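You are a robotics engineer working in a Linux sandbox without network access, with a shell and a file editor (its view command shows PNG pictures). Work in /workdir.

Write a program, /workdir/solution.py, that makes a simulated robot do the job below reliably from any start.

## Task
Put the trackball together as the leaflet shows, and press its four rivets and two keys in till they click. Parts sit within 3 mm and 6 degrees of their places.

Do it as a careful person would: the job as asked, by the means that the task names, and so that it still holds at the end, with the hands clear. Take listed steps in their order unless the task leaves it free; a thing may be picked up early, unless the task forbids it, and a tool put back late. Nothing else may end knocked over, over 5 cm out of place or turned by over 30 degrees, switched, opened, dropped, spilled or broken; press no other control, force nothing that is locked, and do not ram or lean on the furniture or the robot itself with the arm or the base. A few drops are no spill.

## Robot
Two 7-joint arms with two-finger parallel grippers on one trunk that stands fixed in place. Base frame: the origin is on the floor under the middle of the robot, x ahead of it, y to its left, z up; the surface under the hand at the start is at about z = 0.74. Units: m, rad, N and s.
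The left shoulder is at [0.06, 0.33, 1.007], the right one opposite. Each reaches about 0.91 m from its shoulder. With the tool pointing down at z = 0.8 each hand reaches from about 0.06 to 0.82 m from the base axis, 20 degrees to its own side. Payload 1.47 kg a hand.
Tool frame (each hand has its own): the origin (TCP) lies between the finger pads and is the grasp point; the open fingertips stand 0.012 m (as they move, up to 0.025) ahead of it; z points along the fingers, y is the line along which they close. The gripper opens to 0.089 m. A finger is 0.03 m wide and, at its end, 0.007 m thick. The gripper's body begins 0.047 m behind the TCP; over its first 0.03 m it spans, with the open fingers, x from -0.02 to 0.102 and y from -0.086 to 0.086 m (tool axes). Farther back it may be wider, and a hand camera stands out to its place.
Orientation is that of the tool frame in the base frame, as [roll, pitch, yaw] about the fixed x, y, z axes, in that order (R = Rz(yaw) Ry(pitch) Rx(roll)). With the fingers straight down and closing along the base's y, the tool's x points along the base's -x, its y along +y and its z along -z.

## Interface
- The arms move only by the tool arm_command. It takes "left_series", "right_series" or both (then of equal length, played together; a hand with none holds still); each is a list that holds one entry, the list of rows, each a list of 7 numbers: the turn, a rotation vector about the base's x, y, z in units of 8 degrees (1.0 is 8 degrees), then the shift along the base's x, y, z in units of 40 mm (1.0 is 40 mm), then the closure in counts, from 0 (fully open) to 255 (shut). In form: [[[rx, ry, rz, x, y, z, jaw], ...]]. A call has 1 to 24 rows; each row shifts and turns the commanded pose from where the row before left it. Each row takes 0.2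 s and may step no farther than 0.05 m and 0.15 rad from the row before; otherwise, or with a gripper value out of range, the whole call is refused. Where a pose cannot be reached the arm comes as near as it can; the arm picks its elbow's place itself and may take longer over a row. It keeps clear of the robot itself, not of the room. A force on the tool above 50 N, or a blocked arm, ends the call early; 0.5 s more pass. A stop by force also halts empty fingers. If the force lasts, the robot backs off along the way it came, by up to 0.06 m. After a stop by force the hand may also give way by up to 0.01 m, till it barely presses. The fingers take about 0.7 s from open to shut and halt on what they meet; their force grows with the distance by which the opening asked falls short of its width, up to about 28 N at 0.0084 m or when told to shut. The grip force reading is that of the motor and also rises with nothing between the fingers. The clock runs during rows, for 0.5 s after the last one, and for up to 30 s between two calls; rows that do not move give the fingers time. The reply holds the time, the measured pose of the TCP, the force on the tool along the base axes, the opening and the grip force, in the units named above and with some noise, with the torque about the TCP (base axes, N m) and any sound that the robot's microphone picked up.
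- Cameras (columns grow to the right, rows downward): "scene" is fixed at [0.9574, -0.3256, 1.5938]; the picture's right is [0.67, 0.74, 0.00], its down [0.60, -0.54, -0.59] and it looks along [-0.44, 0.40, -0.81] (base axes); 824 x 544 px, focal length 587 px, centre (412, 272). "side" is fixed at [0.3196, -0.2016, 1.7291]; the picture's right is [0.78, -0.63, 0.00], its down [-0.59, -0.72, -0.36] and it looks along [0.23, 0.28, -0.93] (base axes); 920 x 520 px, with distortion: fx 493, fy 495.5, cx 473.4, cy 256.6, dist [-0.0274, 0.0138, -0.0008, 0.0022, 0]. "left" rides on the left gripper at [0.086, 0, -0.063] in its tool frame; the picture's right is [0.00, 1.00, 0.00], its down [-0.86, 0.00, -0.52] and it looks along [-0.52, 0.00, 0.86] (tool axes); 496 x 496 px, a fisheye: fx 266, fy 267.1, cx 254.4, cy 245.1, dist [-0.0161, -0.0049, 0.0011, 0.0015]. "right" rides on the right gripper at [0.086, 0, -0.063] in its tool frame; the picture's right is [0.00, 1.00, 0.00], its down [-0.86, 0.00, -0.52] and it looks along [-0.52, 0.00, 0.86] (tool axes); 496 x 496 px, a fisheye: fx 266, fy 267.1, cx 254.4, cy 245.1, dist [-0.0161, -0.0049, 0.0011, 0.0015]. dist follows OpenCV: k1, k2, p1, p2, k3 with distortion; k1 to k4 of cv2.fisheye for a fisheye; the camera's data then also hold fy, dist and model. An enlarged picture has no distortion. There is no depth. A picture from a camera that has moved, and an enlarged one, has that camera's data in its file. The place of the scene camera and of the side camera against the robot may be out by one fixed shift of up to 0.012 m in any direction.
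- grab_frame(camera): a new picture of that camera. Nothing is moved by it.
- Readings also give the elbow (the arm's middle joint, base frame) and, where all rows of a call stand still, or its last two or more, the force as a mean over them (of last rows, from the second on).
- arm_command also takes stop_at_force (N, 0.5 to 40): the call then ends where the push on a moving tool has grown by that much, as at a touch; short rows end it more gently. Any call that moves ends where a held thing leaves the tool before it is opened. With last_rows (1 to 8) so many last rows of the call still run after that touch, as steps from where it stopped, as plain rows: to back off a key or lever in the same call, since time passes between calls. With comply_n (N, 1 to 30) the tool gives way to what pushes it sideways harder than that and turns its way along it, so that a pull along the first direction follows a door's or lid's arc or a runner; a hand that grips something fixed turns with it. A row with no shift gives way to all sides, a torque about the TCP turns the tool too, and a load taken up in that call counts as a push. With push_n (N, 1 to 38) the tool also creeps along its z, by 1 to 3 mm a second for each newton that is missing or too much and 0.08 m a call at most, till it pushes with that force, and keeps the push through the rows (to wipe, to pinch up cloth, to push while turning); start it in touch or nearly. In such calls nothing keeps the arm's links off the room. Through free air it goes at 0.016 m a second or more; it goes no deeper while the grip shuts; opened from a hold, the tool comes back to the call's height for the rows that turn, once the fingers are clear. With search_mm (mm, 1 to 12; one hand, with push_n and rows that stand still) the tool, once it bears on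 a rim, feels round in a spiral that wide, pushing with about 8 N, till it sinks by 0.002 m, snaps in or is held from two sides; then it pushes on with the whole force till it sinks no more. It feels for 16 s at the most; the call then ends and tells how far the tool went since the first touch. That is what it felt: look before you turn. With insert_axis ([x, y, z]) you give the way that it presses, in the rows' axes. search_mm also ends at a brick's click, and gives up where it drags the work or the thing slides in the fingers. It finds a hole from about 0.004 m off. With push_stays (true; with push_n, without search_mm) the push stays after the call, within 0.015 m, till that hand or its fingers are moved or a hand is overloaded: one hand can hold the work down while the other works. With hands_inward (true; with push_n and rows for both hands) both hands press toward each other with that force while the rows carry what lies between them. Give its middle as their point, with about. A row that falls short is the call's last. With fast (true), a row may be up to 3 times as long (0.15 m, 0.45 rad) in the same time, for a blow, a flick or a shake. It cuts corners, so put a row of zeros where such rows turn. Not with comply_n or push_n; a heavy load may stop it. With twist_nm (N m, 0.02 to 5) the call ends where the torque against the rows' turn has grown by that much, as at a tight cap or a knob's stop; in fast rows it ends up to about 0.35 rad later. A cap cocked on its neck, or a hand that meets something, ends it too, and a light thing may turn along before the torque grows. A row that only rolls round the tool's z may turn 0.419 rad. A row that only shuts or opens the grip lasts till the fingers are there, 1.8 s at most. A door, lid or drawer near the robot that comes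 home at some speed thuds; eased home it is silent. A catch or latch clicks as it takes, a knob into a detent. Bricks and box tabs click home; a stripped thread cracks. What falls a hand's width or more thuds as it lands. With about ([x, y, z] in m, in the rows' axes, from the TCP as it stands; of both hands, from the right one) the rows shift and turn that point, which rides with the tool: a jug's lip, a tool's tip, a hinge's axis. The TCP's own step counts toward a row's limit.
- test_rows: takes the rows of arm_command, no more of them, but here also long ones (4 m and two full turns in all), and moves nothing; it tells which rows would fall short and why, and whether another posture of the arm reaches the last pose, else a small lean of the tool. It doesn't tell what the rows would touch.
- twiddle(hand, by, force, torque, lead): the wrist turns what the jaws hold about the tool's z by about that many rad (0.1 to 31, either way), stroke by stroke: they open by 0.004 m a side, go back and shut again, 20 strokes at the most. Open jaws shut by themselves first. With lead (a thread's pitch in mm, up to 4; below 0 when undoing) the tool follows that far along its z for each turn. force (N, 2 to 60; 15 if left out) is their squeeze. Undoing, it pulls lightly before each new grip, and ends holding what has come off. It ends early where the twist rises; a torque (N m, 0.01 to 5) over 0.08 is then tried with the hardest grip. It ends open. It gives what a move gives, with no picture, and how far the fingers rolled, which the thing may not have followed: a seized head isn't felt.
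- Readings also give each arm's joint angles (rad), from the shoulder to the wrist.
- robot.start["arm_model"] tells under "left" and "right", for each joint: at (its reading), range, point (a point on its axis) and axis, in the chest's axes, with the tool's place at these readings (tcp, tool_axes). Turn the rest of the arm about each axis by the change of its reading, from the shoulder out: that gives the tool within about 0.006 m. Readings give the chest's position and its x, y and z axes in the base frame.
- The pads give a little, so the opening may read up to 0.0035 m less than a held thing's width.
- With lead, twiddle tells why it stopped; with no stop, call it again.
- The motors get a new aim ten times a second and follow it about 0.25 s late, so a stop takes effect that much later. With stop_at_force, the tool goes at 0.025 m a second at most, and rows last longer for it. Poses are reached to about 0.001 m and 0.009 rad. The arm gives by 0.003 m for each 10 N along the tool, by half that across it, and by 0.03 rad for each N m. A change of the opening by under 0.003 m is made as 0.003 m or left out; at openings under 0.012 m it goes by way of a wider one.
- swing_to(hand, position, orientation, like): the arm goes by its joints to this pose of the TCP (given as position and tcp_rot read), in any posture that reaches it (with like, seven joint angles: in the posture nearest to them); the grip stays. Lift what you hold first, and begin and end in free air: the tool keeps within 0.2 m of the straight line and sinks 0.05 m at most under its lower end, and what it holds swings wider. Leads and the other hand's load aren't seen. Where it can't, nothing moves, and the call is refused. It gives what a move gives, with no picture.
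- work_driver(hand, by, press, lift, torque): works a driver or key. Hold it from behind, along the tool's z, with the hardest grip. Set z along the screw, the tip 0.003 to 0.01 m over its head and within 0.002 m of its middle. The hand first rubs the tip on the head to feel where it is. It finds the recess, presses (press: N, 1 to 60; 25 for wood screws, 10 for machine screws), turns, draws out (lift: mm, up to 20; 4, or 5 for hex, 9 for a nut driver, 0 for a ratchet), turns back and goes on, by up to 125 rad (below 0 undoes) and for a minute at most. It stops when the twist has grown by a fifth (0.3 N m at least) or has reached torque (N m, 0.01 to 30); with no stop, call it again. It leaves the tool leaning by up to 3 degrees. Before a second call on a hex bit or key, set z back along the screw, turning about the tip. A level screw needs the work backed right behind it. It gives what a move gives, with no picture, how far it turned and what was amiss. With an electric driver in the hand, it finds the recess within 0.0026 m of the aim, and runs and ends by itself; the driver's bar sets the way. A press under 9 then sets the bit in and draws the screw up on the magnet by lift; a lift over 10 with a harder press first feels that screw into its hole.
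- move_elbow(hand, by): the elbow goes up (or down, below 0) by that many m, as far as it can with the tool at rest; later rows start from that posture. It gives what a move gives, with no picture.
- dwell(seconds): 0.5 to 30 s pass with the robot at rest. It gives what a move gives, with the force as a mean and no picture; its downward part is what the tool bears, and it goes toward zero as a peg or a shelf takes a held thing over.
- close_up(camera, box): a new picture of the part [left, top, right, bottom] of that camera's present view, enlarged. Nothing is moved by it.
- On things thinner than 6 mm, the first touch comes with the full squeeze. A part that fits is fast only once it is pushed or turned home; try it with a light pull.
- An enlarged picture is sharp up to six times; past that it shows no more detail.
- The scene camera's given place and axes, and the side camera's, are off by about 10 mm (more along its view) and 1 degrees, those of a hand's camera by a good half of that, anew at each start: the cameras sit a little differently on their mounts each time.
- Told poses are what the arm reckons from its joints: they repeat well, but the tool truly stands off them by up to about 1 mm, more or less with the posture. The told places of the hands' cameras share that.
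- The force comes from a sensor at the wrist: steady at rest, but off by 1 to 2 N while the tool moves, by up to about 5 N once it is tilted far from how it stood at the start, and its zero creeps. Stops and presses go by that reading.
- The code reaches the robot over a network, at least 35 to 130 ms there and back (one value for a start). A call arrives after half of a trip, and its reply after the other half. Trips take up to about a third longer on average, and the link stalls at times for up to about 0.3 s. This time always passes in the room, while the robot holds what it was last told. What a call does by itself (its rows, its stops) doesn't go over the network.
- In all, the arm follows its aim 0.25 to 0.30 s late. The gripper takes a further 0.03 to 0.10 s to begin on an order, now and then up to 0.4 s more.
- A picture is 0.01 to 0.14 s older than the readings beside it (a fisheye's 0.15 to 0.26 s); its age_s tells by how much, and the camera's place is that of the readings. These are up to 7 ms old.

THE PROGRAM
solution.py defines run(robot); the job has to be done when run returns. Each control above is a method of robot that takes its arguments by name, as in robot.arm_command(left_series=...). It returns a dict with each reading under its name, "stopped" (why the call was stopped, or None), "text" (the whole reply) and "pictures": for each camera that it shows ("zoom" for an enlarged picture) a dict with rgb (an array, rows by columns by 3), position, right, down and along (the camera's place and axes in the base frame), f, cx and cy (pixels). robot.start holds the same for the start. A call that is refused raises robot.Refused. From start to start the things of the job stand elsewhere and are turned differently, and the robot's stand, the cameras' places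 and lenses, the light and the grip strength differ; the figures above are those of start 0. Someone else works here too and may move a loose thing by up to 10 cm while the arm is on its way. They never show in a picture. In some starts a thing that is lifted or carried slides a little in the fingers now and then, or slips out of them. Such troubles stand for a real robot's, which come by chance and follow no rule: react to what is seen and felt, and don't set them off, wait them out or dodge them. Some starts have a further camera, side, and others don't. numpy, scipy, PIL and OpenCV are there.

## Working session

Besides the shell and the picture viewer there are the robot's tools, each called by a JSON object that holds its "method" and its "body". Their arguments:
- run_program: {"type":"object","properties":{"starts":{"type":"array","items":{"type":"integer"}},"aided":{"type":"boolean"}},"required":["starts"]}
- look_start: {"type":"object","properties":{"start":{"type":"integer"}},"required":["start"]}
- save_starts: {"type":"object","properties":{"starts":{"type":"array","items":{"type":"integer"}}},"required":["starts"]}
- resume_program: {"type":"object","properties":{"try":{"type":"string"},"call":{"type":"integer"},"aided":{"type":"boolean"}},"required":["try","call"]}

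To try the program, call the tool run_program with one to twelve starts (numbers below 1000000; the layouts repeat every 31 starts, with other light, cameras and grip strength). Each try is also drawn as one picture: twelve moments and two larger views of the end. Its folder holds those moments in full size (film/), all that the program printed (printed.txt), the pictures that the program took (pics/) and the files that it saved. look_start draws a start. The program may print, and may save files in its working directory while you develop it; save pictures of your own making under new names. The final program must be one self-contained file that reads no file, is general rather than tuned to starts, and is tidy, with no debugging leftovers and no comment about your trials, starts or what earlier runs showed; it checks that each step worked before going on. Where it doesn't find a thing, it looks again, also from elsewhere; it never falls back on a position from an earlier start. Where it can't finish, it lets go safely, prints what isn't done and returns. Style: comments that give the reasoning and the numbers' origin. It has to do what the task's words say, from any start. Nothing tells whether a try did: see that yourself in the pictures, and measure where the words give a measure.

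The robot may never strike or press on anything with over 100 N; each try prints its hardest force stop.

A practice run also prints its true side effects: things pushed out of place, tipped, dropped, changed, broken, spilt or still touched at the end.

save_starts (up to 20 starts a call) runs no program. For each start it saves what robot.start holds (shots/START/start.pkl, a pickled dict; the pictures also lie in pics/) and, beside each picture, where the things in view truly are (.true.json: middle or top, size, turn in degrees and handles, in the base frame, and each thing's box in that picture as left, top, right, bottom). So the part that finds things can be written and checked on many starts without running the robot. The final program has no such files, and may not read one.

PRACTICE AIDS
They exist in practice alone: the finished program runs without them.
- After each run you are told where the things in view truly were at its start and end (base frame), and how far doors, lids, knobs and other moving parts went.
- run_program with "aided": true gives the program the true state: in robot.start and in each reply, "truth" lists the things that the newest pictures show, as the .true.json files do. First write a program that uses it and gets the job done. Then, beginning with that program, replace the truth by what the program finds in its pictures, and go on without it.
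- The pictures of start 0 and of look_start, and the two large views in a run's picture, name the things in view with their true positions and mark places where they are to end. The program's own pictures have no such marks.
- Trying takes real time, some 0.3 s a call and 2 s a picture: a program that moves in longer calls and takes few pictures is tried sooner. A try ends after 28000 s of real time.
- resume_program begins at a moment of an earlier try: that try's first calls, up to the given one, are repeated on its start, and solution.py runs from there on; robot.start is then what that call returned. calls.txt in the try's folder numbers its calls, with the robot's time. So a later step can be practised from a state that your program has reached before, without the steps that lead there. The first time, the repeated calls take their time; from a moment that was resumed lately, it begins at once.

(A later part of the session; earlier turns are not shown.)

View /workdir/v/m0.png

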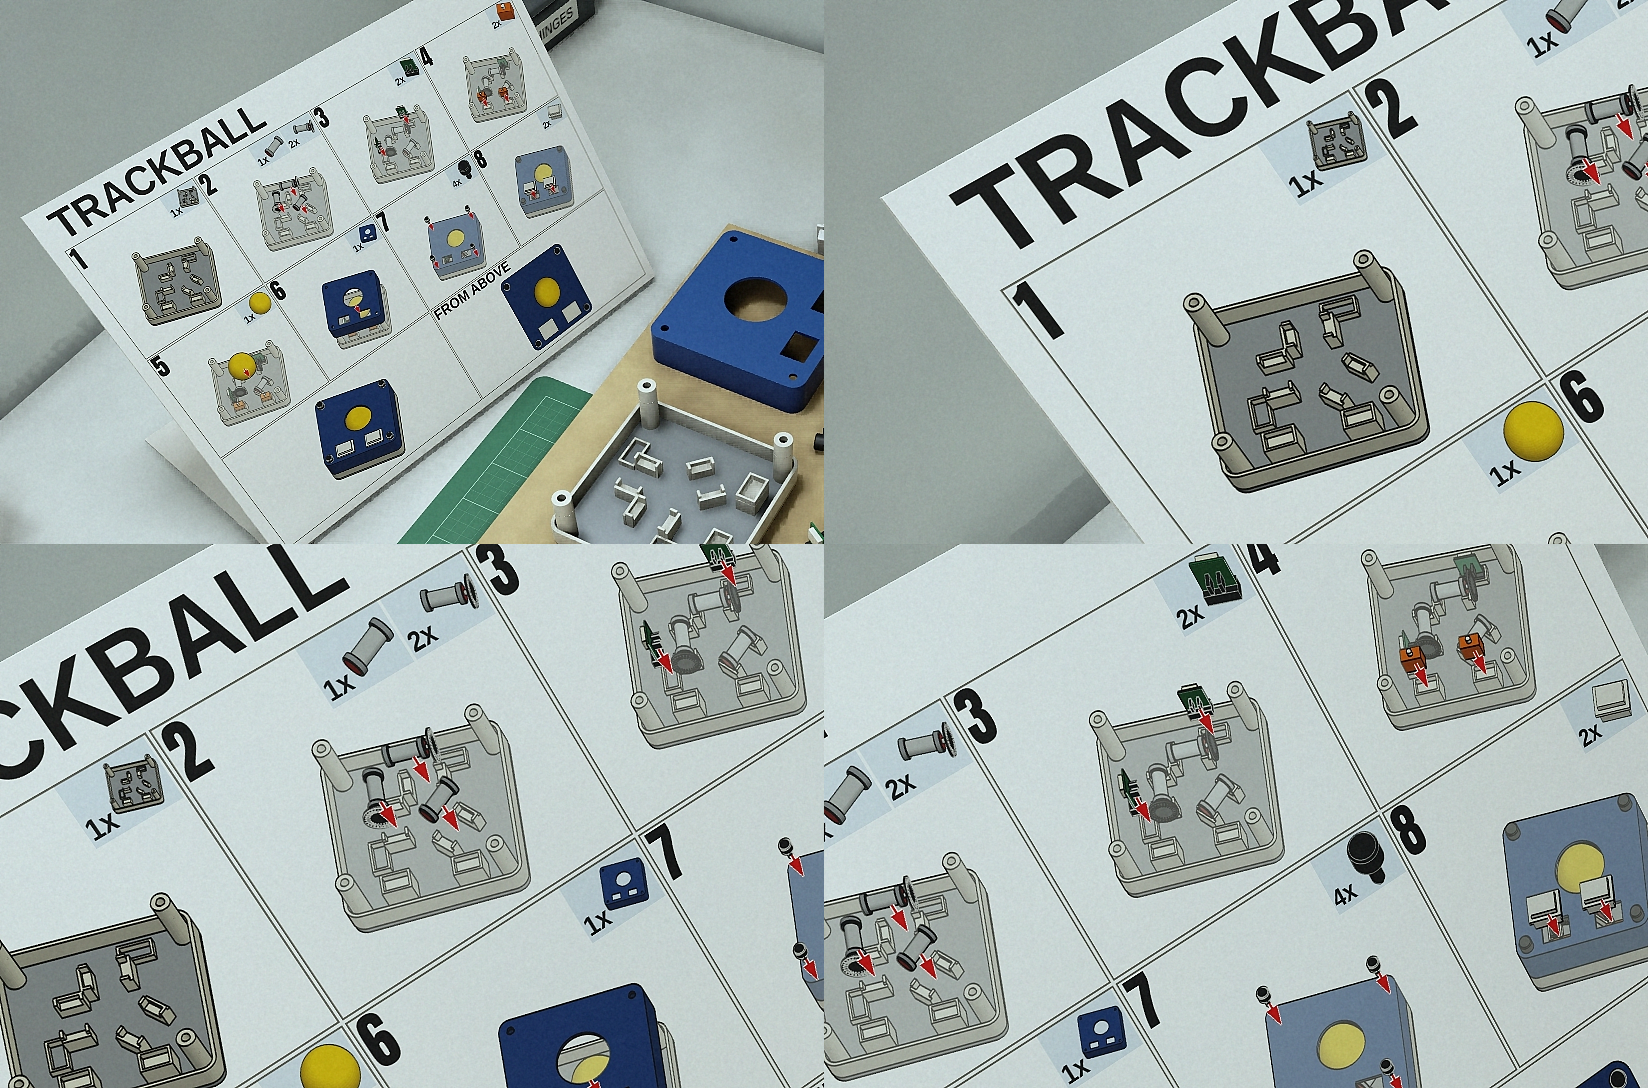

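View /workdir/v/m1.png

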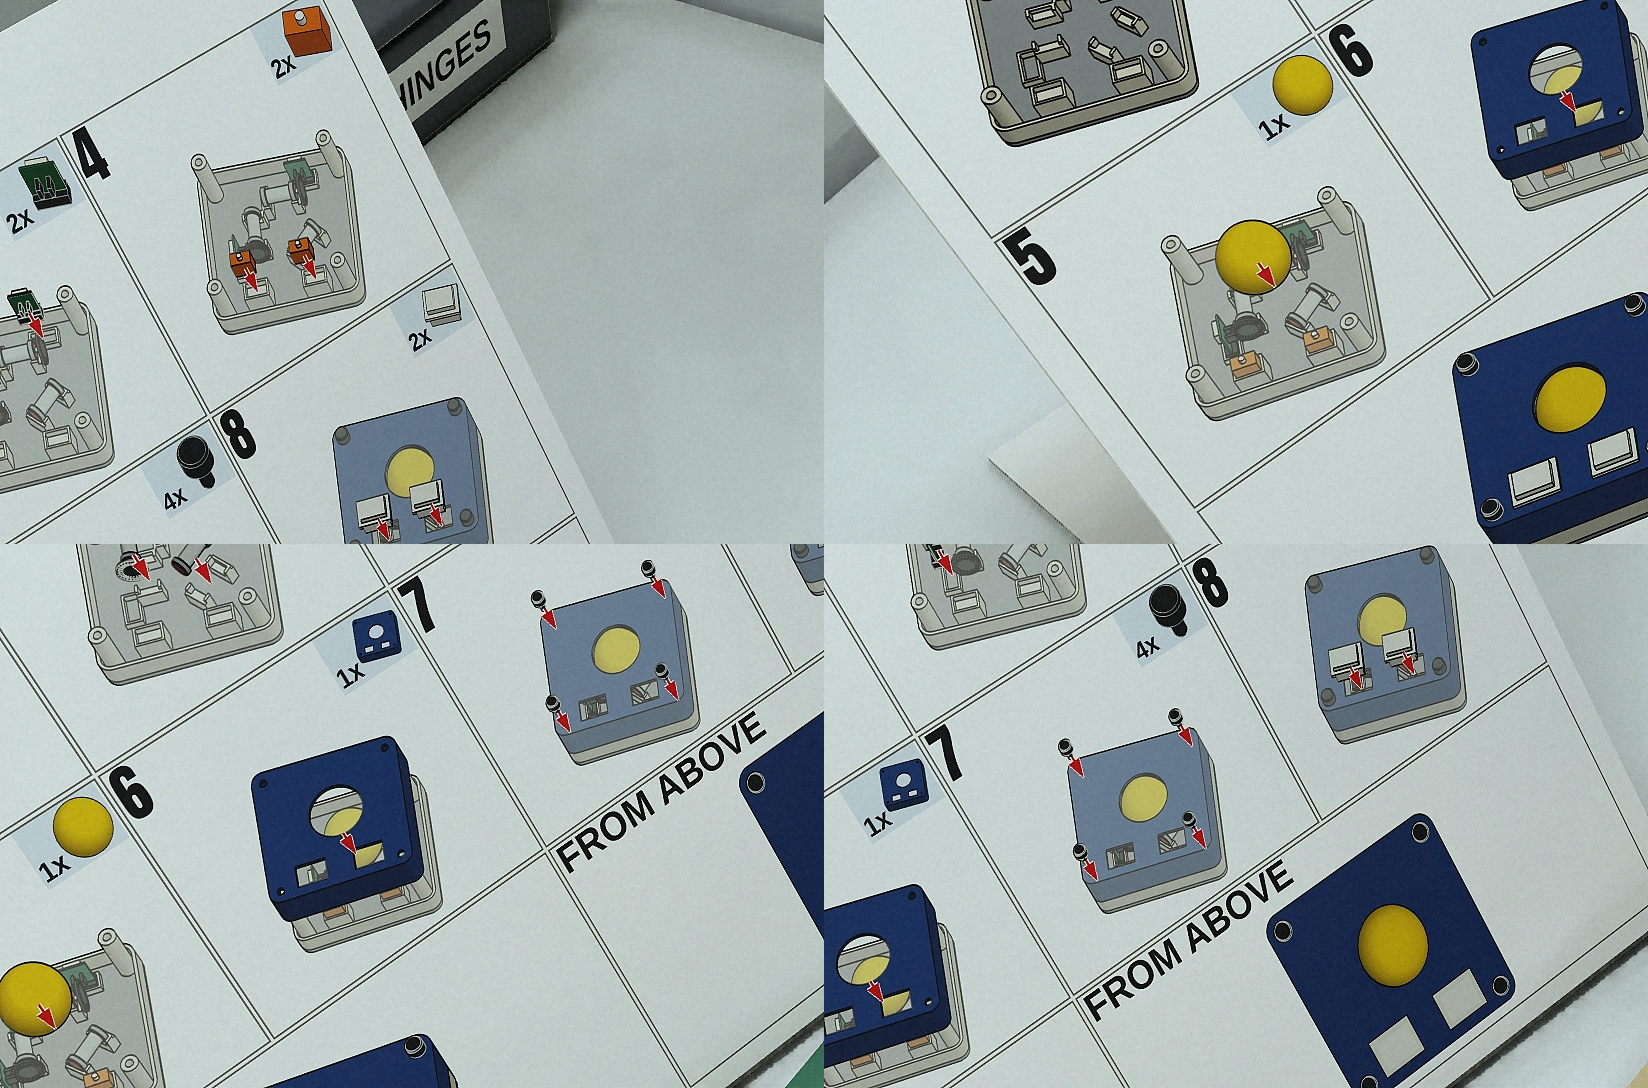

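View /workdir/v/m2.png

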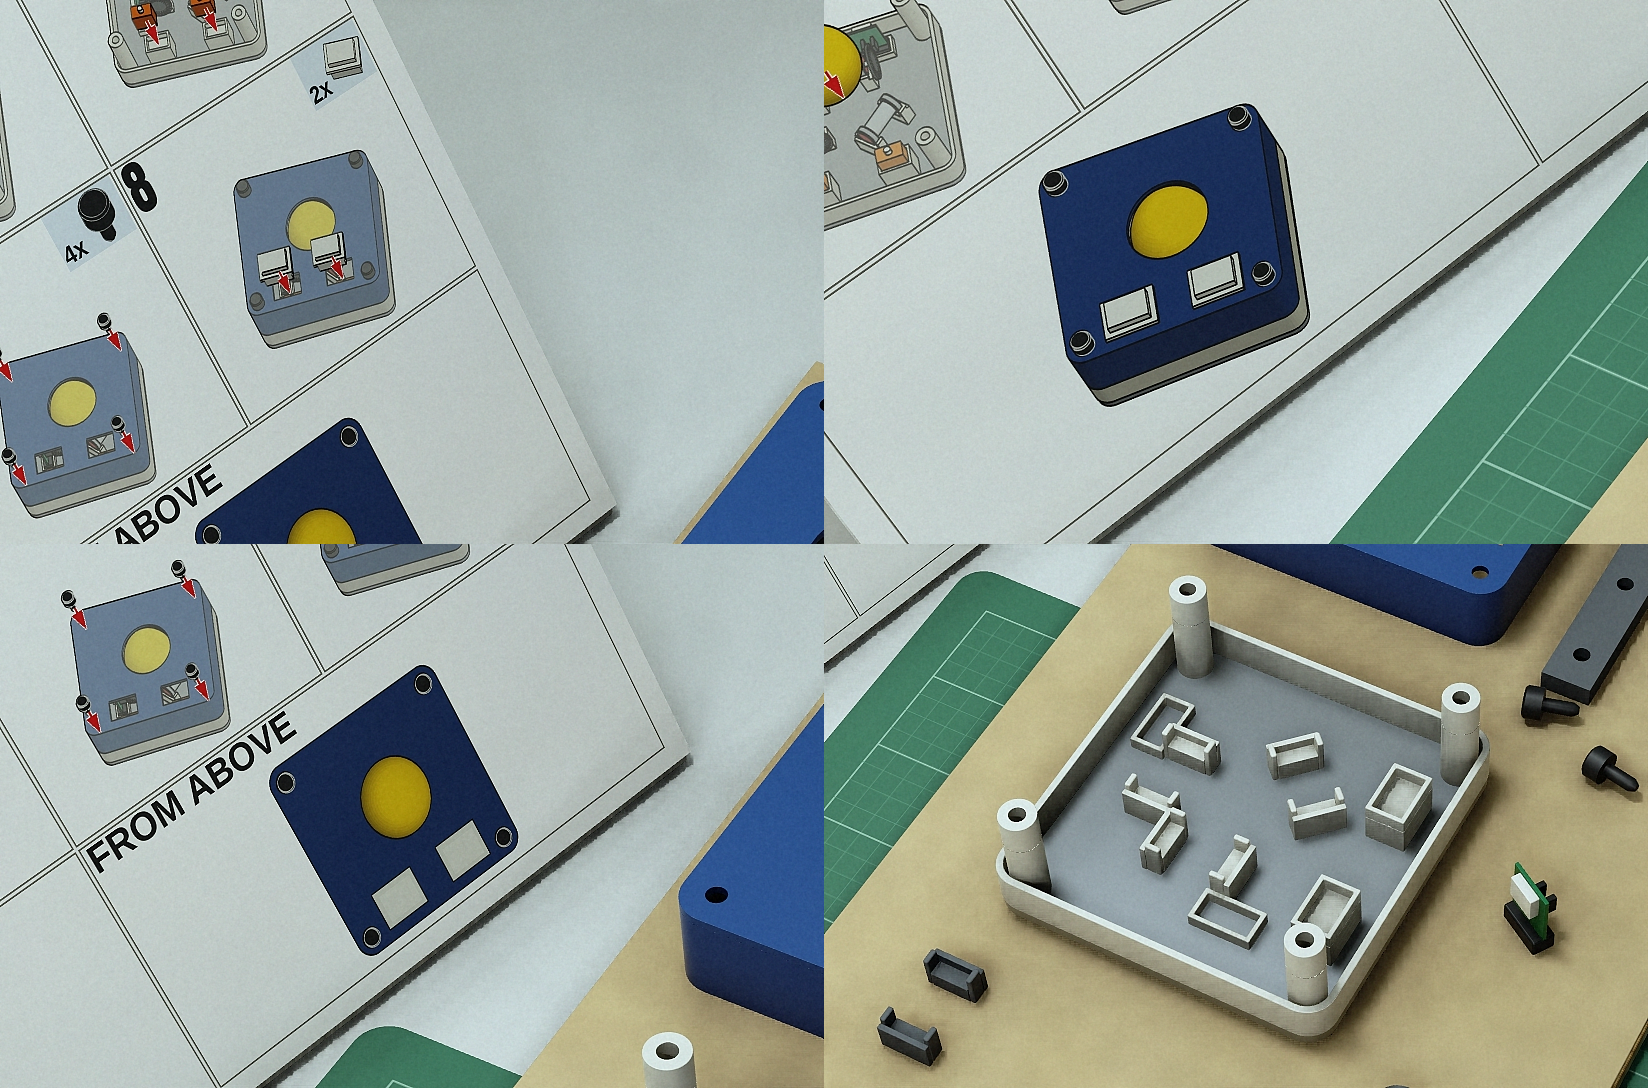

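```bash
cd /workdir; cat > lib0.py <<'E'
import numpy as np, pickle
from scipy.spatial.transform import Rotation as Rot
DOWN=np.array([[-1.,0,0],[0,1,0],[0,0,-1]])
def Rz(a): return Rot.from_euler('z',a,degrees=True).as_matrix()
def Ry(a): return Rot.from_euler('y',a,degrees=True).as_matrix()
def Rx(a): return Rot.from_euler('x',a,degrees=True).as_matrix()
CAM=np.array([0.086,0,-0.063]); ALONG=np.array([-0.519,0,0.855])
class B:
    def __init__(s,robot):
        s.r=robot; s.last=robot.start; s.jaw={'left':0,'right':0}; s.log=[]
    def pose(s,h):
        return np.array(s.last[h+'_position']),Rot.from_euler('xyz',s.last[h+'_tcp_rot']).as_matrix()
    def rows(s,h,p,R,jaw=None,step=0.04,turn=0.14):
        p0,R0=s.pose(h); jaw=s.jaw[h] if jaw is None else jaw
        d=np.array(p)-p0; w=Rot.from_matrix(R@R0.T).as_rotvec()
        n=int(max(1,np.ceil(np.linalg.norm(d)/step),np.ceil(np.linalg.norm(w)/turn)))
        return [list(np.degrees(w)/8/n)+list(d/0.04/n)+[jaw]]*n
    def move(s,h,p,R=None,jaw=None,step=0.04,**k):
        if R is None: R=s.pose(h)[1]
        rows=s.rows(h,p,R,jaw,step)
        if jaw is not None: s.jaw[h]=jaw
        for i in range(0,len(rows),24):
            s.last=s.r.arm_command(**{h+'_series':[rows[i:i+24]]},**k)
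            if s.last['stopped']: print('STOP',s.last['stopped']); break
        return s.last
    def view(s,h,target,R,dist):
        cam=np.array(target)-R@ALONG*dist
        return s.move(h,cam-R@CAM,R)
    def zoom(s,cam,box,tag=''):
        r=s.r.close_up(camera=cam,box=box); p=r['pictures']['zoom']; s.log.append((tag,p)); return p
    def zoom_at(s,cam,pt,half,tag=''):
        f=s.r.grab_frame(camera=cam)['pictures'][cam]
        u=proj(f,np.array([pt]))[0]
        return s.zoom(cam,[int(u[0]-half),int(u[1]-half),int(u[0]+half),int(u[1]+half)],tag)
def proj(c,P):
    d=np.atleast_2d(P)-c['position']; x=d@c['right']; y=d@c['down']; z=d@c['along']
    fy=c.get('fy',c['f'])
    if c.get('model')=='fisheye':
        r=np.hypot(x,y); t=np.arctan2(r,z); k=c['dist']
        td=t*(1+k[0]*t**2+k[1]*t**4+k[2]*t**6+k[3]*t**8); s=td/np.maximum(r,1e-12)
        return np.c_[c['cx']+c['f']*x*s,c['cy']+fy*y*s]
    return np.c_[c['cx']+c['f']*x/z,c['cy']+fy*y/z]
E
cat > solution.py <<'E'
import sys; sys.path.insert(0,'/workdir')
from lib0 import *
def run(robot):
    b=B(robot)
    T=robot.start['truth']
    H=np.array([0.72,0.04,0.76])
    R=DOWN
    r=b.move('left',[0.5,0.3,1.0],R)
    print(r['text']); print(r.keys(), r['pictures'].keys())
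    print(robot.test_rows(left_series=[[[0,0,0,7,-6,-3,0]]])['text'])
    b.move('right',[0.4,-0.3,1.05],R)
    R=Ry(31.3)@DOWN
    r=b.view('left',H,R,0.25)
    print(r['text'])
    for half in (100,50):
        b.zoom_at('left',H,half)
    for dx in (-0.035,0.035):
        for dy in (-0.035,0.035):
            b.zoom_at('left',H+[dx,dy,0],45)
    pickle.dump(b.log,open('log.pkl','wb'))
E
```

```text
(no output)
```

{"method": "run_program", "body": {"starts": [5], "aided": true}}

```text
start 5: the program ran to its end; ended at 8 s after 16 calls; force stops 0; side effects: none; picture: runs/004_start5/film.png
truly, at the start (base frame, m): encoder roller middle [0.604, 0.141, 0.76], turned 108.0 degrees; encoder roller middle [0.542, 0.187, 0.755], turned 7.0 degrees; idler roller middle [0.571, 0.302, 0.758], turned -79.0 degrees; optical sensor middle [0.602, 0.027, 0.766], turned -33.0 degrees; optical sensor middle [0.858, 0.286, 0.756], turned 59.0 degrees; click switch middle [0.607, 0.218, 0.76], turned 170.0 degrees; click switch middle [0.835, 0.202, 0.76], turned 9.0 degrees; yellow ball middle [0.721, 0.317, 0.779], turned -67.0 degrees; trackball cover middle [0.75, -0.165, 0.766], turned -90.0 degrees; push rivet middle [0.589, -0.109, 0.757], turned -8.0 degrees; push rivet middle [0.64, -0.071, 0.757], turned -152.0 degrees; push rivet middle [0.606, -0.189, 0.757], turned -54.0 degrees; push rivet middle [0.604, -0.051, 0.757], turned 178.0 degrees; click key middle [0.742, -0.301, 0.753], turned 14.0 degrees; click key middle [0.586, -0.304, 0.753], turned 17.0 degrees; trackball kit board middle [0.695, 0.04, 0.752], turned -90.0 degrees
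truly, at the end (base frame, m): encoder roller middle [0.604, 0.141, 0.76], turned 108.0 degrees; encoder roller middle [0.542, 0.187, 0.755], turned 7.0 degrees; idler roller middle [0.571, 0.302, 0.758], turned -79.0 degrees; optical sensor middle [0.602, 0.027, 0.766], turned -33.0 degrees; optical sensor middle [0.858, 0.286, 0.756], turned 59.0 degrees; click switch middle [0.607, 0.218, 0.76], turned 170.0 degrees; click switch middle [0.835, 0.202, 0.76], turned 9.0 degrees; yellow ball middle [0.721, 0.317, 0.779], turned -67.0 degrees; trackball cover middle [0.75, -0.165, 0.766], turned -90.0 degrees; push rivet middle [0.589, -0.109, 0.757], turned -8.0 degrees; push rivet middle [0.64, -0.071, 0.757], turned -152.0 degrees; push rivet middle [0.606, -0.189, 0.757], turned -54.0 degrees; push rivet middle [0.604, -0.051, 0.757], turned 178.0 degrees; click key middle [0.742, -0.301, 0.753], turned 14.0 degrees; click key middle [0.586, -0.304, 0.753], turned 17.0 degrees; trackball housing middle [0.72, 0.04, 0.777], turned -90.0 degrees
time_s: 2.3
left_position: [0.4996, 0.2994, 1.0003]
left_tcp_rot: [-3.141, 0.0, 3.142]
left_ft_force: [-0.1, 0.0, 0.3]
left_torque: [0.0, -0.01, 0.01]
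left_finger_gap: 0.0888
left_grasp_force: 0.1
left_joint angles: [0.579, -0.133, -0.483, 2.072, -0.066, 1.187, -3.018]
left_elbow: [0.0801, 0.346, 1.3041]
right_position: [0.3778, -0.1039, 1.0955]
right_tcp_rot: [3.14, 0.0, -3.142]
right_ft_force: [-0.2, -0.1, -0.1]
right_torque: [0.03, -0.02, 0.0]
right_finger_gap: 0.0888
right_grasp_force: 0.0
right_joint angles: [0.899, -0.305, -0.232, 1.976, -0.068, 1.463, -2.457]
right_elbow: [0.0449, -0.3681, 1.302]
left joints allow a turn about the tool's z of: [0.0, -6.109]
chest position: [-0.0001, -0.0002, 1.0071]
chest axes: [[1.0, 0.0, 0.0], [0.0, 1.0, 0.0], [0.0, 0.0, 1.0]]
dict_keys(['stopped', 'text', 'time_s', 'left_position', 'left_tcp_rot', 'left_ft_force', 'left_torque', 'left_finger_gap', 'left_grasp_force', 'left_joint angles', 'left_elbow', 'right_position', 'right_tcp_rot', 'right_ft_force', 'right_torque', 'right_finger_gap', 'right_grasp_force', 'right_joint angles', 'right_elbow', "left joints allow a turn about the tool's z of", 'chest position', 'chest axes', 'truth', 'pictures']) dict_keys([])
left hand would fall short: row 1 (row 1: the arm is stretched; short by 0.066 m and 0.0 rad; no clear posture reaches the last pose from here; it does with the tool turned by [0.0, -0.524, 0.0] rad about the base axes)
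time_s: 7.2
left_position: [0.6499, 0.1511, 0.9477]
left_tcp_rot: [3.14, -0.314, 3.142]
left_ft_force: [-0.3, -0.2, -0.2]
left_torque: [0.04, -0.03, -0.01]
left_finger_gap: 0.0888
left_grasp_force: 0.1
left_joint angles: [0.316, 1.056, -0.232, 0.459, 0.271, 1.944, -2.913]
left_elbow: [0.3298, 0.2539, 1.1071]
left hand out of reach, approached as far as the arm can: row 6 (row 6: the arm is stretched; short by 0.009 m and 0.017 rad)
right_position: [0.3995, -0.3003, 1.0499]
right_tcp_rot: [3.14, 0.0, -3.142]
right_ft_force: [-0.1, 0.2, 0.0]
right_torque: [-0.01, -0.01, 0.01]
right_finger_gap: 0.0888
right_grasp_force: 0.0
right_joint angles: [0.717, -0.55, -0.487, 2.244, -0.25, 1.398, -2.805]
right_elbow: [-0.009, -0.423, 1.2811]
left joints allow a turn about the tool's z of: [0.175, -5.934]
chest position: [-0.0001, -0.0002, 1.0071]
chest axes: [[1.0, 0.0, 0.0], [0.0, 1.0, 0.0], [0.0, 0.0, 1.0]]
```

{"method": "look_start", "body": {"start": 5}}

```text
time_s: 0.0
left_position: [0.4135, 0.2085, 1.0446]
left_tcp_rot: [-3.141, 0.0, 3.142]
left_ft_force: [0.0, 0.0, 0.0]
left_torque: [0.0, 0.0, 0.0]
left_finger_gap: 0.0888
left_grasp_force: 0.1
left_joint angles: [0.661, -0.374, -0.278, 2.173, -0.103, 1.33, -2.714]
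left_elbow: [0.022, 0.3779, 1.2978]
right_position: [0.3778, -0.1038, 1.0955]
right_tcp_rot: [3.14, 0.0, -3.142]
right_ft_force: [0.0, 0.0, 0.0]
right_torque: [0.0, 0.0, 0.0]
right_finger_gap: 0.0888
right_grasp_force: 0.1
right_joint angles: [0.899, -0.305, -0.232, 1.976, -0.068, 1.463, -2.457]
right_elbow: [0.0449, -0.3681, 1.302]
chest position: [-0.0001, -0.0002, 1.0071]
chest axes: [[1.0, 0.0, 0.0], [0.0, 1.0, 0.0], [0.0, 0.0, 1.0]]
pictures: runs/005_start5/pics/000_scene.png, runs/005_start5/pics/000_right.png, runs/005_start5/pics/000_left.png, runs/005_start5/pics/000_side.png
```

```bash
cd /workdir; cat > mont.py <<'E'
import sys,glob
from PIL import Image, ImageDraw
def mont(fs,out,cols=3,scale=1.0):
    ims=[Image.open(f).convert('RGB') for f in fs]
    ims=[i.resize((int(i.width*scale),int(i.height*scale)),Image.LANCZOS) for i in ims]
    w=max(i.width for i in ims);h=max(i.height for i in ims)
    W=Image.new('RGB',(w*cols,h*((len(ims)+cols-1)//cols)))
    for k,i in enumerate(ims):
        ImageDraw.Draw(i).text((3,3),fs[k].split('/')[-1],fill=(255,0,255))
        W.paste(i,((k%cols)*w,(k//cols)*h))
    W.save(out)
if __name__=='__main__':
    mont(sys.argv[4:],sys.argv[1],int(sys.argv[2]),float(sys.argv[3]))
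E
python3 mont.py v/m0.png 3 1 runs/004_start5/pics/*zoom.png; ls runs/004_start5 runs/004_start5/pics; cat runs/004_start5/pics/00[5]*json
```

```text
runs/004_start5:
calls.txt
film
film.png
log.pkl
pics
printed.txt
solution.py

runs/004_start5/pics:
000_left.json
000_left.png
000_right.json
000_right.png
000_scene.json
000_scene.png
000_side.json
000_side.png
006_left.json
006_left.png
007_zoom.json
007_zoom.png
008_left.json
008_left.png
009_zoom.json
009_zoom.png
010_left.json
010_left.png
011_zoom.json
011_zoom.png
012_left.json
012_left.png
013_zoom.json
013_zoom.png
014_left.json
014_left.png
015_zoom.json
015_zoom.png
016_left.json
016_left.png
017_zoom.json
017_zoom.pngcat: 'runs/004_start5/pics/00[5]*json': No such file or directory
```

View /workdir/v/m0.png

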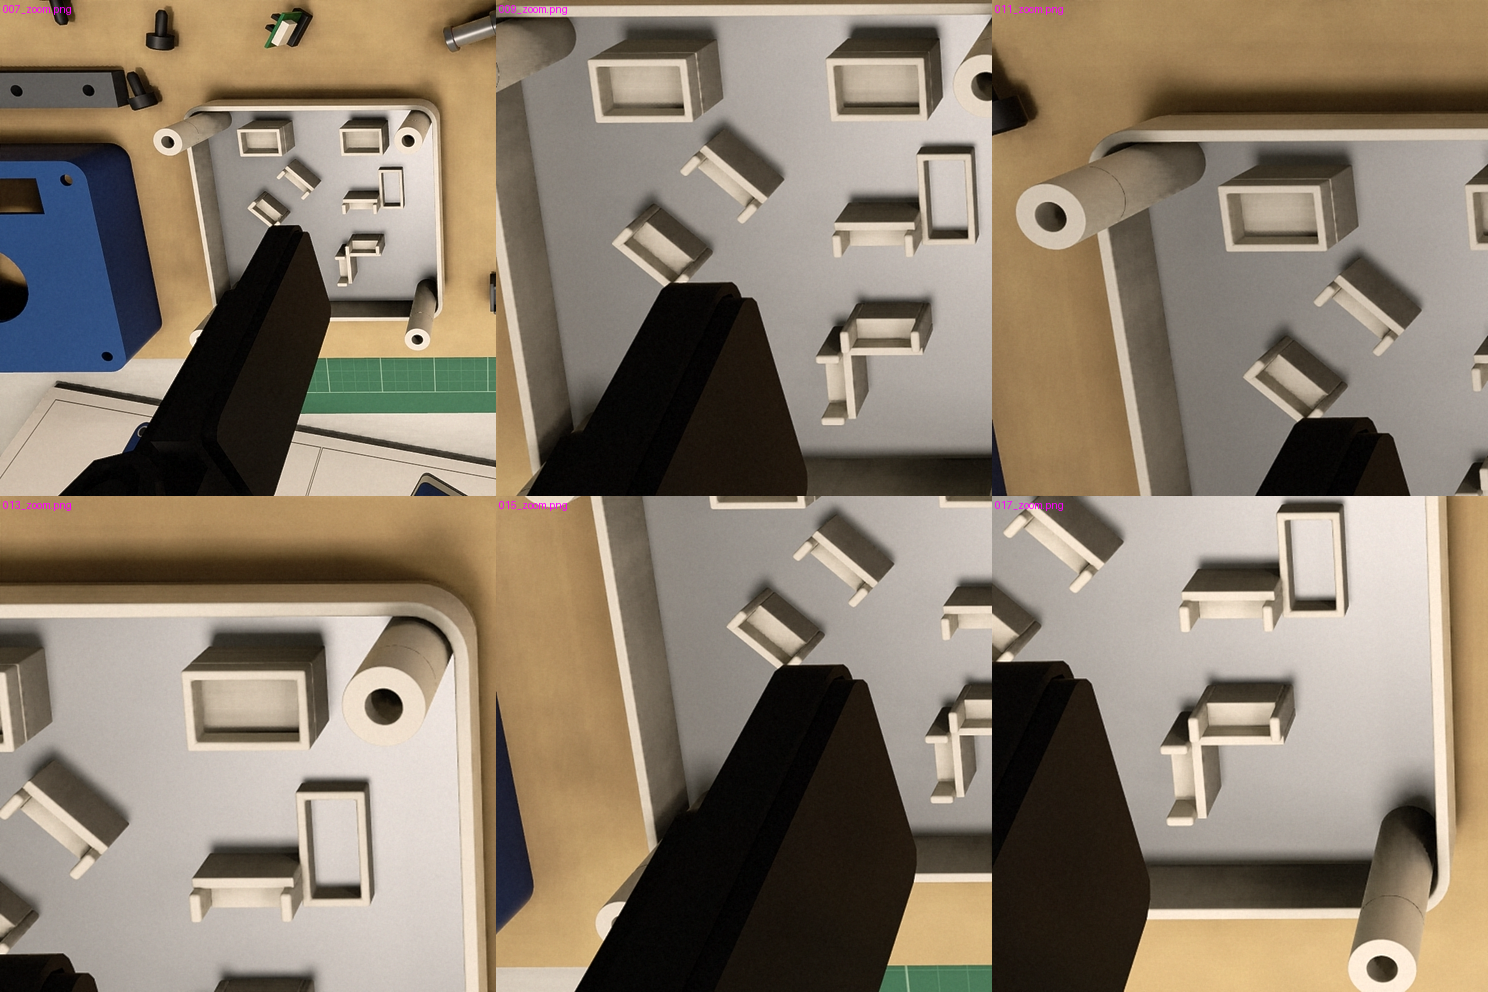

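View /workdir/runs/004_start5/film.png

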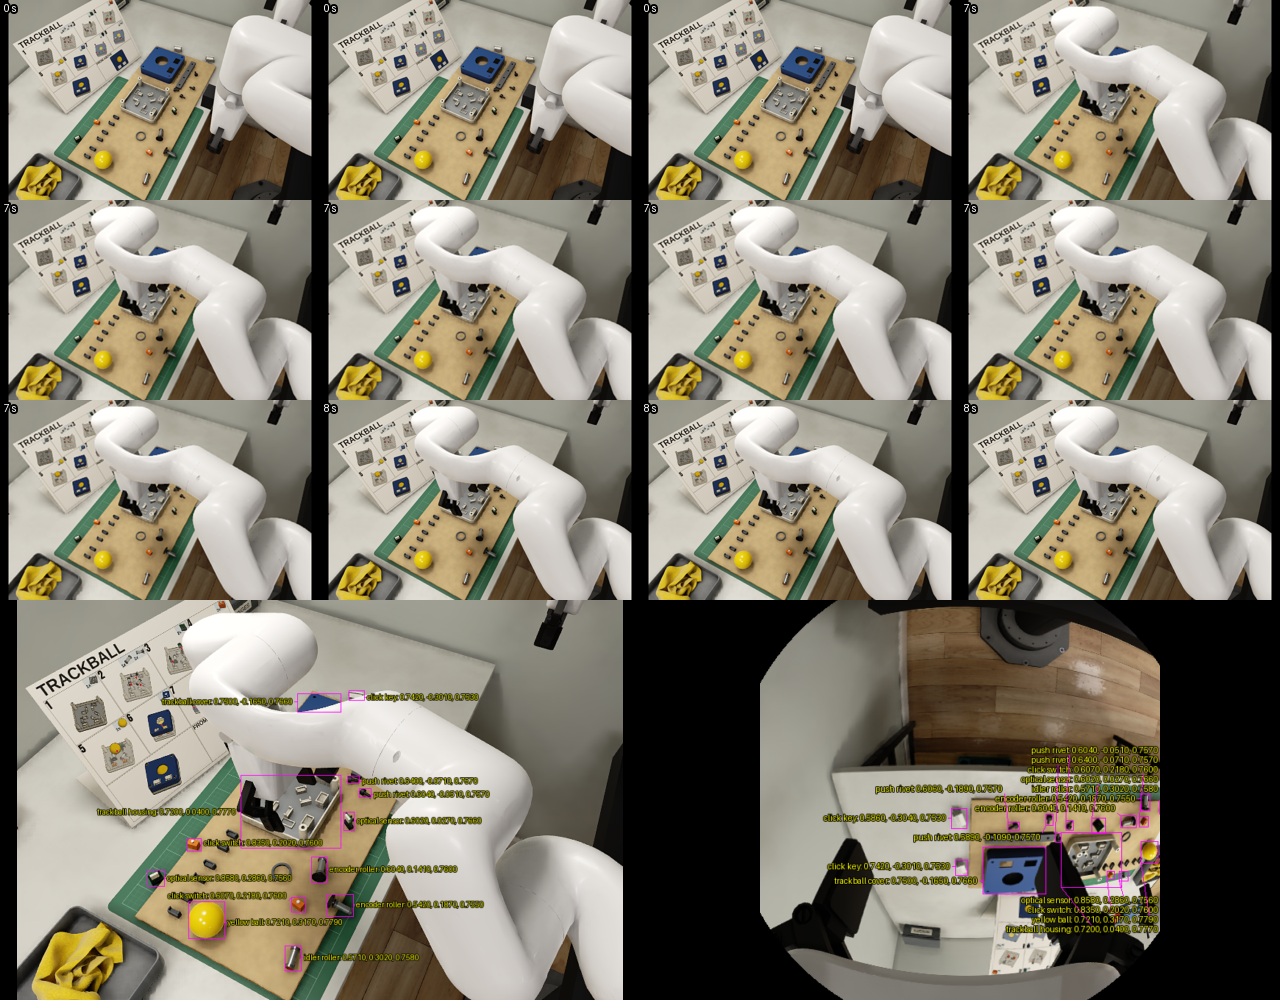

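```bash
cd /workdir; cat > kin0.py <<'E'
import numpy as np
from scipy.spatial.transform import Rotation as Rot
def hat(a): return np.array([[0,-a[2],a[1]],[a[2],0,-a[0]],[-a[1],a[0],0]])
class Arm:
    def __init__(s,start,h):
        m=start['arm_model'][h]; c=np.array(start['chest position'])
        s.at=np.array(m['at']); s.rng=np.array(m['range']); s.pt=np.array(m['point'])+c
        s.ax=np.array(m['axis']); s.ax/=np.linalg.norm(s.ax,axis=1)[:,None]
        s.tcp=np.array(m['tcp'])+c; s.R=np.array(m['tool_axes']).T
        s.K=[hat(a) for a in s.ax]
    def fk(s,q):
        q=np.atleast_2d(q); n=len(q); R=np.tile(np.eye(3),(n,1,1)); t=np.zeros((n,3)); P=[];A=[]
        for j in range(7):
            P.append(R@s.pt[j]+t); A.append(R@s.ax[j])
            d=(q[:,j]-s.at[j])[:,None,None]
            R=R@(np.eye(3)+np.sin(d)*s.K[j]+(1-np.cos(d))*(s.K[j]@s.K[j]))
            t=P[-1]-R@s.pt[j]
        return R@s.tcp+t,R@s.R,np.stack(P,1),np.stack(A,1)
    def ik(s,p,R,q,it=60):
        q=np.array(np.atleast_2d(q),float)
        for i in range(it):
            pp,RR,P,A=s.fk(q)
            e=np.c_[p-pp,0.3*Rot.from_matrix(R@RR.transpose(0,2,1)).as_rotvec()]
            J=np.concatenate([np.cross(A,pp[:,None]-P),0.3*A],2).transpose(0,2,1)
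            dq=(J.transpose(0,2,1)@np.linalg.solve(J@J.transpose(0,2,1)+4e-4*np.eye(6),e[...,None]))[...,0]
            dq*=np.minimum(1,0.3/np.abs(dq).max(1,keepdims=True).clip(1e-9))
            q=np.clip(q+dq,s.rng[:,0]+.05,s.rng[:,1]-.05)
        return q,np.linalg.norm(e,axis=1)
E
python3 - <<'E'
import pickle,numpy as np
from kin0 import *
np.set_printoptions(precision=4,suppress=True,linewidth=150)
for s in (5,0):
  st=pickle.load(open(f'shots/{s}/start.pkl','rb'))
  for h in ('left','right'):
    a=Arm(st,h)
    p,R,P,A=a.fk(np.zeros(7)); print(h,p,R,P,A)
st=pickle.load(open(f'shots/5/start.pkl','rb'));a=Arm(st,'left')
print(a.fk([0.316, 1.056, -0.232, 0.459, 0.271, 1.944, -2.913])[0],[0.6499, 0.1511, 0.9477])
print(a.fk([0.579, -0.133, -0.483, 2.072, -0.066, 1.187, -3.018])[0],[0.4996, 0.2994, 1.0003])
E
```

```text
left [[-0.0412  0.3298  1.8893]] [[[-1.     -0.0002 -0.0001]
  [ 0.0002 -1.     -0.0001]
  [-0.0001 -0.0001  1.    ]]] [[[ 0.0599  0.3298  1.0071]
  [ 0.0599  0.3298  1.0071]
  [ 0.0599  0.3298  1.3001]
  [ 0.1124  0.3298  1.3001]
  [ 0.0349  0.3298  1.6426]
  [ 0.0349  0.3298  1.6426]
  [-0.0412  0.3298  1.7395]]] [[[ 0.      0.     -1.    ]
  [ 0.0001  1.      0.    ]
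  [ 0.0001  0.     -1.    ]
  [ 0.0002  1.      0.0001]
  [ 0.0002  0.     -1.    ]
  [ 0.0002  1.      0.0001]
  [ 0.0001  0.0001 -1.    ]]]
right [[-0.0412 -0.3303  1.8894]] [[[-1.  0. -0.]
  [-0. -1.  0.]
  [-0.  0.  1.]]] [[[ 0.0599 -0.3302  1.0071]
  [ 0.0599 -0.3302  1.0071]
  [ 0.0599 -0.3302  1.3001]
  [ 0.1124 -0.3302  1.3001]
  [ 0.0349 -0.3301  1.6426]
  [ 0.0349 -0.3301  1.6426]
  [-0.0411 -0.3302  1.7396]]] [[[ 0.      0.      1.    ]
  [ 0.      1.      0.    ]
  [ 0.0001 -0.      1.    ]
  [ 0.      1.      0.0001]
  [ 0.     -0.      1.    ]
  [ 0.0001  1.      0.    ]
  [-0.      0.      1.    ]]]
left [[-0.0409  0.33    1.889 ]] [[[-1.      0.     -0.0002]
  [-0.     -1.     -0.0001]
  [-0.0002 -0.0001  1.    ]]] [[[ 0.0601  0.3301  1.0068]
  [ 0.0601  0.3301  1.0068]
  [ 0.0602  0.3301  1.2998]
  [ 0.1127  0.3302  1.2998]
  [ 0.0351  0.3301  1.6422]
  [ 0.0351  0.3301  1.6422]
  [-0.0409  0.3301  1.7392]]] [[[ 0.      0.     -1.    ]
  [-0.      1.      0.    ]
  [-0.0001 -0.     -1.    ]
  [ 0.      1.      0.    ]
  [ 0.0001  0.     -1.    ]
  [-0.      1.      0.0001]
  [ 0.0002  0.0001 -1.    ]]]
right [[-0.041  -0.3298  1.889 ]] [[[-1.      0.0001 -0.    ]
  [-0.0001 -1.      0.    ]
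  [-0.      0.      1.    ]]] [[[ 0.0601 -0.3299  1.0068]
  [ 0.0601 -0.3299  1.0068]
  [ 0.0601 -0.3299  1.2998]
  [ 0.1126 -0.3299  1.2998]
  [ 0.0351 -0.3298  1.6422]
  [ 0.0351 -0.3298  1.6422]
  [-0.041  -0.3299  1.7392]]] [[[ 0.      0.      1.    ]
  [-0.0001  1.      0.    ]
  [-0.0001 -0.      1.    ]
  [-0.      1.     -0.    ]
  [-0.      0.0001  1.    ]
  [-0.      1.     -0.0001]
  [-0.      0.      1.    ]]]
[[0.6498 0.1506 0.9478]] [0.6499, 0.1511, 0.9477]
[[0.4996 0.2987 1.001 ]] [0.4996, 0.2994, 1.0003]
```

```bash
cd /workdir; cat >> lib0.py <<'E'
from kin0 import Arm
import time
CAMAX=np.array([[0,1,0],[-0.855,0,-0.519],[-0.519,0,0.855]]).T  # columns right, down, along in tool axes
def campose(target,d,dist,down):
    d=np.array(d,float); d/=np.linalg.norm(d); dn=np.array(down,float); dn-=d*(dn@d); dn/=np.linalg.norm(dn)
    Rc=np.c_[np.cross(dn,d),dn,d]; R=Rot.from_matrix(Rc@CAMAX.T).as_matrix()
    return np.array(target)-d*dist-R@CAM,R
def swing(b,h,p,R):
    a=Arm(b.r.start,h); q0=np.array(b.last[h+'_joint angles'])
    seeds=np.tile(q0,(9,1)); seeds[1:]=[0,0.3,0,1.5,0,1.2,0]; seeds[1:,6]=np.linspace(-2.8,2.8,8)
    q,e=a.ik(np.array(p),R,seeds); c=e*1e4+np.abs(q-q0)@[1,1,1,1,1,1,.3]; i=c.argmin()
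    if e[i]>1e-3: print('no ik',p,e[i]); return False
    t=time.time()
    try: b.last=b.r.swing_to(hand=h,position=list(map(float,p)),orientation=list(Rot.from_matrix(R).as_euler('xyz')),like=list(q[i]))
    except b.r.Refused as ex: print('refused',ex); return False
    print('swing',np.round(q[i],2),b.last[h+'_joint angles'],np.round(np.array(b.last[h+'_position'])-p,4),b.last['time_s'],b.last['stopped'],round(time.time()-t,2))
    return True
E
cat > solution.py <<'E'
import sys; sys.path.insert(0,'/workdir')
from lib0 import *
def run(robot):
    b=B(robot)
    P=np.array([0.45,0.15,0.98])
    swing(b,'left',P,Rz(90)@DOWN)
    print(b.last['text'])
    p,R=campose(P+[0,0,0.03],[0,1,0],0.36,[0,0,1]); 
    if not swing(b,'right',p,R):
        p,R=campose(P+[0,0,0.03],[0,1,0],0.36,[0,0,-1]); swing(b,'right',p,R)
    def z(tag,dz,half):
        t=time.time(); b.zoom_at('right',P+[0,0,dz],half); b.log[-1]=((tag,b.pose('left'),b.last['left_finger_gap']),b.log[-1][1]); print('pic',time.time()-t)
    for yaw in (90,180,270):
        t=time.time(); b.move('left',P,Rz(yaw)@DOWN); print('move',time.time()-t, b.last['time_s'])
        for jaw in ((0,200,255) if yaw<270 else (0,200)):
            b.last=robot.arm_command(left_series=[[[0,0,0,0,0,0,jaw]]]); b.jaw['left']=jaw
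            print(jaw,b.last['left_finger_gap'],b.last['left_grasp_force'])
            if jaw==0: z(yaw,0.09,125)
            z(yaw,0.02,55)
    for jaw in (255,245,235,225,215,200,175,150,100,50,0,50,100,150,200,215,225,235):
        b.last=robot.arm_command(left_series=[[[0,0,0,0,0,0,jaw]]]); b.jaw['left']=jaw
        print(jaw,b.last['left_finger_gap'],b.last['left_grasp_force'],b.last['time_s'])
    pickle.dump(b.log,open('log.pkl','wb'))
E
```

```text
(no output)
```

{"method": "run_program", "body": {"starts": [14]}}

```text
start 14: the program ran to its end; ended at 43 s after 53 calls; force stops 0; side effects: none; picture: runs/006_start14/film.png
truly, at the start (base frame, m): encoder roller middle [0.699, 0.076, 0.755], turned -179.0 degrees; encoder roller middle [0.7, 0.206, 0.756], turned 19.0 degrees; idler roller middle [0.443, 0.142, 0.758], turned -64.0 degrees; optical sensor middle [0.681, 0.326, 0.766], turned -29.0 degrees; optical sensor middle [0.397, 0.126, 0.766], turned -47.0 degrees; click switch middle [0.379, 0.282, 0.746], turned -89.0 degrees; click switch middle [0.426, 0.012, 0.76], turned 66.0 degrees; yellow ball middle [0.566, 0.216, 0.779], turned -179.0 degrees; trackball cover middle [0.605, -0.079, 0.766], turned -173.0 degrees; push rivet middle [0.466, -0.117, 0.757], turned 103.0 degrees; push rivet middle [0.452, -0.262, 0.745], turned 127.0 degrees; push rivet middle [0.453, -0.215, 0.757], turned -87.0 degrees; push rivet middle [0.443, -0.043, 0.757], turned -50.0 degrees; click key middle [0.481, -0.018, 0.76], turned -86.0 degrees; click key middle [0.436, -0.167, 0.76], turned 15.0 degrees; trackball housing middle [0.57, 0.09, 0.777], turned -90.0 degrees
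truly, at the end (base frame, m): encoder roller middle [0.699, 0.076, 0.755], turned -179.0 degrees; encoder roller middle [0.7, 0.206, 0.756], turned 19.0 degrees; idler roller middle [0.443, 0.142, 0.758], turned -64.0 degrees; optical sensor middle [0.681, 0.326, 0.766], turned -29.0 degrees; optical sensor middle [0.397, 0.126, 0.766], turned -47.0 degrees; click switch middle [0.379, 0.282, 0.746], turned -89.0 degrees; click switch middle [0.426, 0.012, 0.76], turned 66.0 degrees; yellow ball middle [0.566, 0.216, 0.779], turned -179.0 degrees; trackball cover middle [0.605, -0.079, 0.766], turned -173.0 degrees; push rivet middle [0.466, -0.117, 0.757], turned 103.0 degrees; push rivet middle [0.452, -0.262, 0.745], turned 127.0 degrees; push rivet middle [0.453, -0.215, 0.757], turned -87.0 degrees; push rivet middle [0.443, -0.043, 0.757], turned -50.0 degrees; click key middle [0.481, -0.018, 0.76], turned -86.0 degrees; click key middle [0.436, -0.167, 0.76], turned 15.0 degrees; trackball housing middle [0.57, 0.09, 0.777], turned -90.0 degrees
swing [ 1.33 -0.21 -0.84  2.15 -0.17  1.14 -1.  ] [1.346, -0.222, -0.852, 2.154, -0.182, 1.14, -0.991] [-0.0004  0.      0.0002] 2.4 None 3.04
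time_s: 2.4
left_position: [0.4496, 0.15, 0.9802]
left_tcp_rot: [-3.141, -0.002, -1.573]
left_ft_force: [-0.5, -0.4, 0.5]
left_torque: [0.05, -0.07, 0.0]
left_finger_gap: 0.0888
left_grasp_force: 0.1
left_joint angles: [1.346, -0.222, -0.852, 2.154, -0.182, 1.14, -0.991]
left_elbow: [0.0921, 0.3691, 1.3]
right_position: [0.3822, -0.0862, 1.0724]
right_tcp_rot: [-3.138, -0.002, -3.142]
right_ft_force: [0.1, -0.2, 0.1]
right_torque: [0.02, 0.0, -0.02]
right_finger_gap: 0.0888
right_grasp_force: 0.0
right_joint angles: [0.799, -0.253, -0.131, 2.0, -0.035, 1.396, -2.463]
right_elbow: [0.049, -0.351, 1.304]
chest position: [-0.0002, 0.0, 1.0069]
chest axes: [[1.0, -0.0001, 0.0], [0.0001, 1.0, -0.0001], [0.0, 0.0001, 1.0]]
swing [ 0.16 -0.23 -0.07  2.31  1.1   1.24  1.16] [0.159, -0.232, -0.077, 2.311, 1.096, 1.239, 1.164] [ 0.      0.0001 -0.    ] 7.2 None 5.94
move 1.4279730319976807 8.0
0 0.0888 0.1
pic 3.3258845806121826
pic 2.409477472305298
200 0.0196 0.0
pic 2.443498373031616
255 0.0 22.3
pic 2.511234998703003
move 3.6573188304901123 14.6
0 0.0888 0.0
pic 2.709188938140869
pic 2.0976266860961914
200 0.0188 0.0
pic 2.6230199337005615
255 0.0 23.2
pic 2.557668685913086
move 4.031645774841309 21.7
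0 0.0888 0.0
pic 2.5138847827911377
pic 2.3335673809051514
200 0.0196 0.1
pic 2.322803020477295
255 0.0 22.6 25.8
245 0.0039 0.0 26.8
235 0.0059 0.0 28.1
225 0.0109 0.0 29.1
215 0.014 0.0 29.9
200 0.0188 0.0 30.9
175 0.028 0.0 31.9
150 0.0367 0.1 32.9
100 0.054 0.0 33.9
50 0.072 0.0 34.9
0 0.0888 0.0 35.9
50 0.072 0.1 36.8
100 0.054 0.2 37.8
150 0.0367 0.0 38.8
200 0.0188 0.0 39.8
215 0.014 0.0 40.8
225 0.0109 0.2 42.1
235 0.0076 0.2 43.3
```

```bash
cd /workdir; python3 - <<'E'
from lib0 import *
import cv2
L=pickle.load(open('runs/006_start14/log.pkl','rb'))
ims=[]
for (yaw,(p,R),gap),c in L:
    # resample onto the tool's plane facing the camera, with a 10 mm grid
    ax=1 if yaw in (90,270) else 0
    big=c['f']<700
    s=1.6 if big else 3.4
    u=(np.arange(496)-248)/s/1000; z=(np.arange(496)-(400 if big else 340))/s/1000
    U,Z=np.meshgrid(u,z); X=np.zeros(U.shape+(3,)); X[...,ax]=U; X[...,2]=Z
    uv=proj(c,X.reshape(-1,3)@R.T+p).reshape(496,496,2).astype('f4')
    im=cv2.remap(c['rgb'],uv[...,0],uv[...,1],cv2.INTER_LINEAR)
    im=(255*(im/255.)**.6).astype('u1')
    st=50 if big else 10
    ov=im.copy()
    for k in range(-250,251,st):
        x=int(248+k*s); y=int((400 if big else 340)+k*s)
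        col=(255,0,0) if k==0 else (0,200,255)
        cv2.line(ov,(x,0),(x,495),col,1); cv2.line(ov,(0,y),(495,y),col,1)
    im=cv2.addWeighted(im,.7,ov,.3,0)
    cv2.putText(im,f'{yaw} {gap} grid {st}',(5,15),0,.5,(255,0,255))
    ims.append(im)
ims.append(ims[0]*0)
W=np.vstack([np.hstack(ims[i:i+4]) for i in (0,4,8)])
cv2.imwrite('v/m0.png',W[...,::-1])
E
```

```text
(no output)
```

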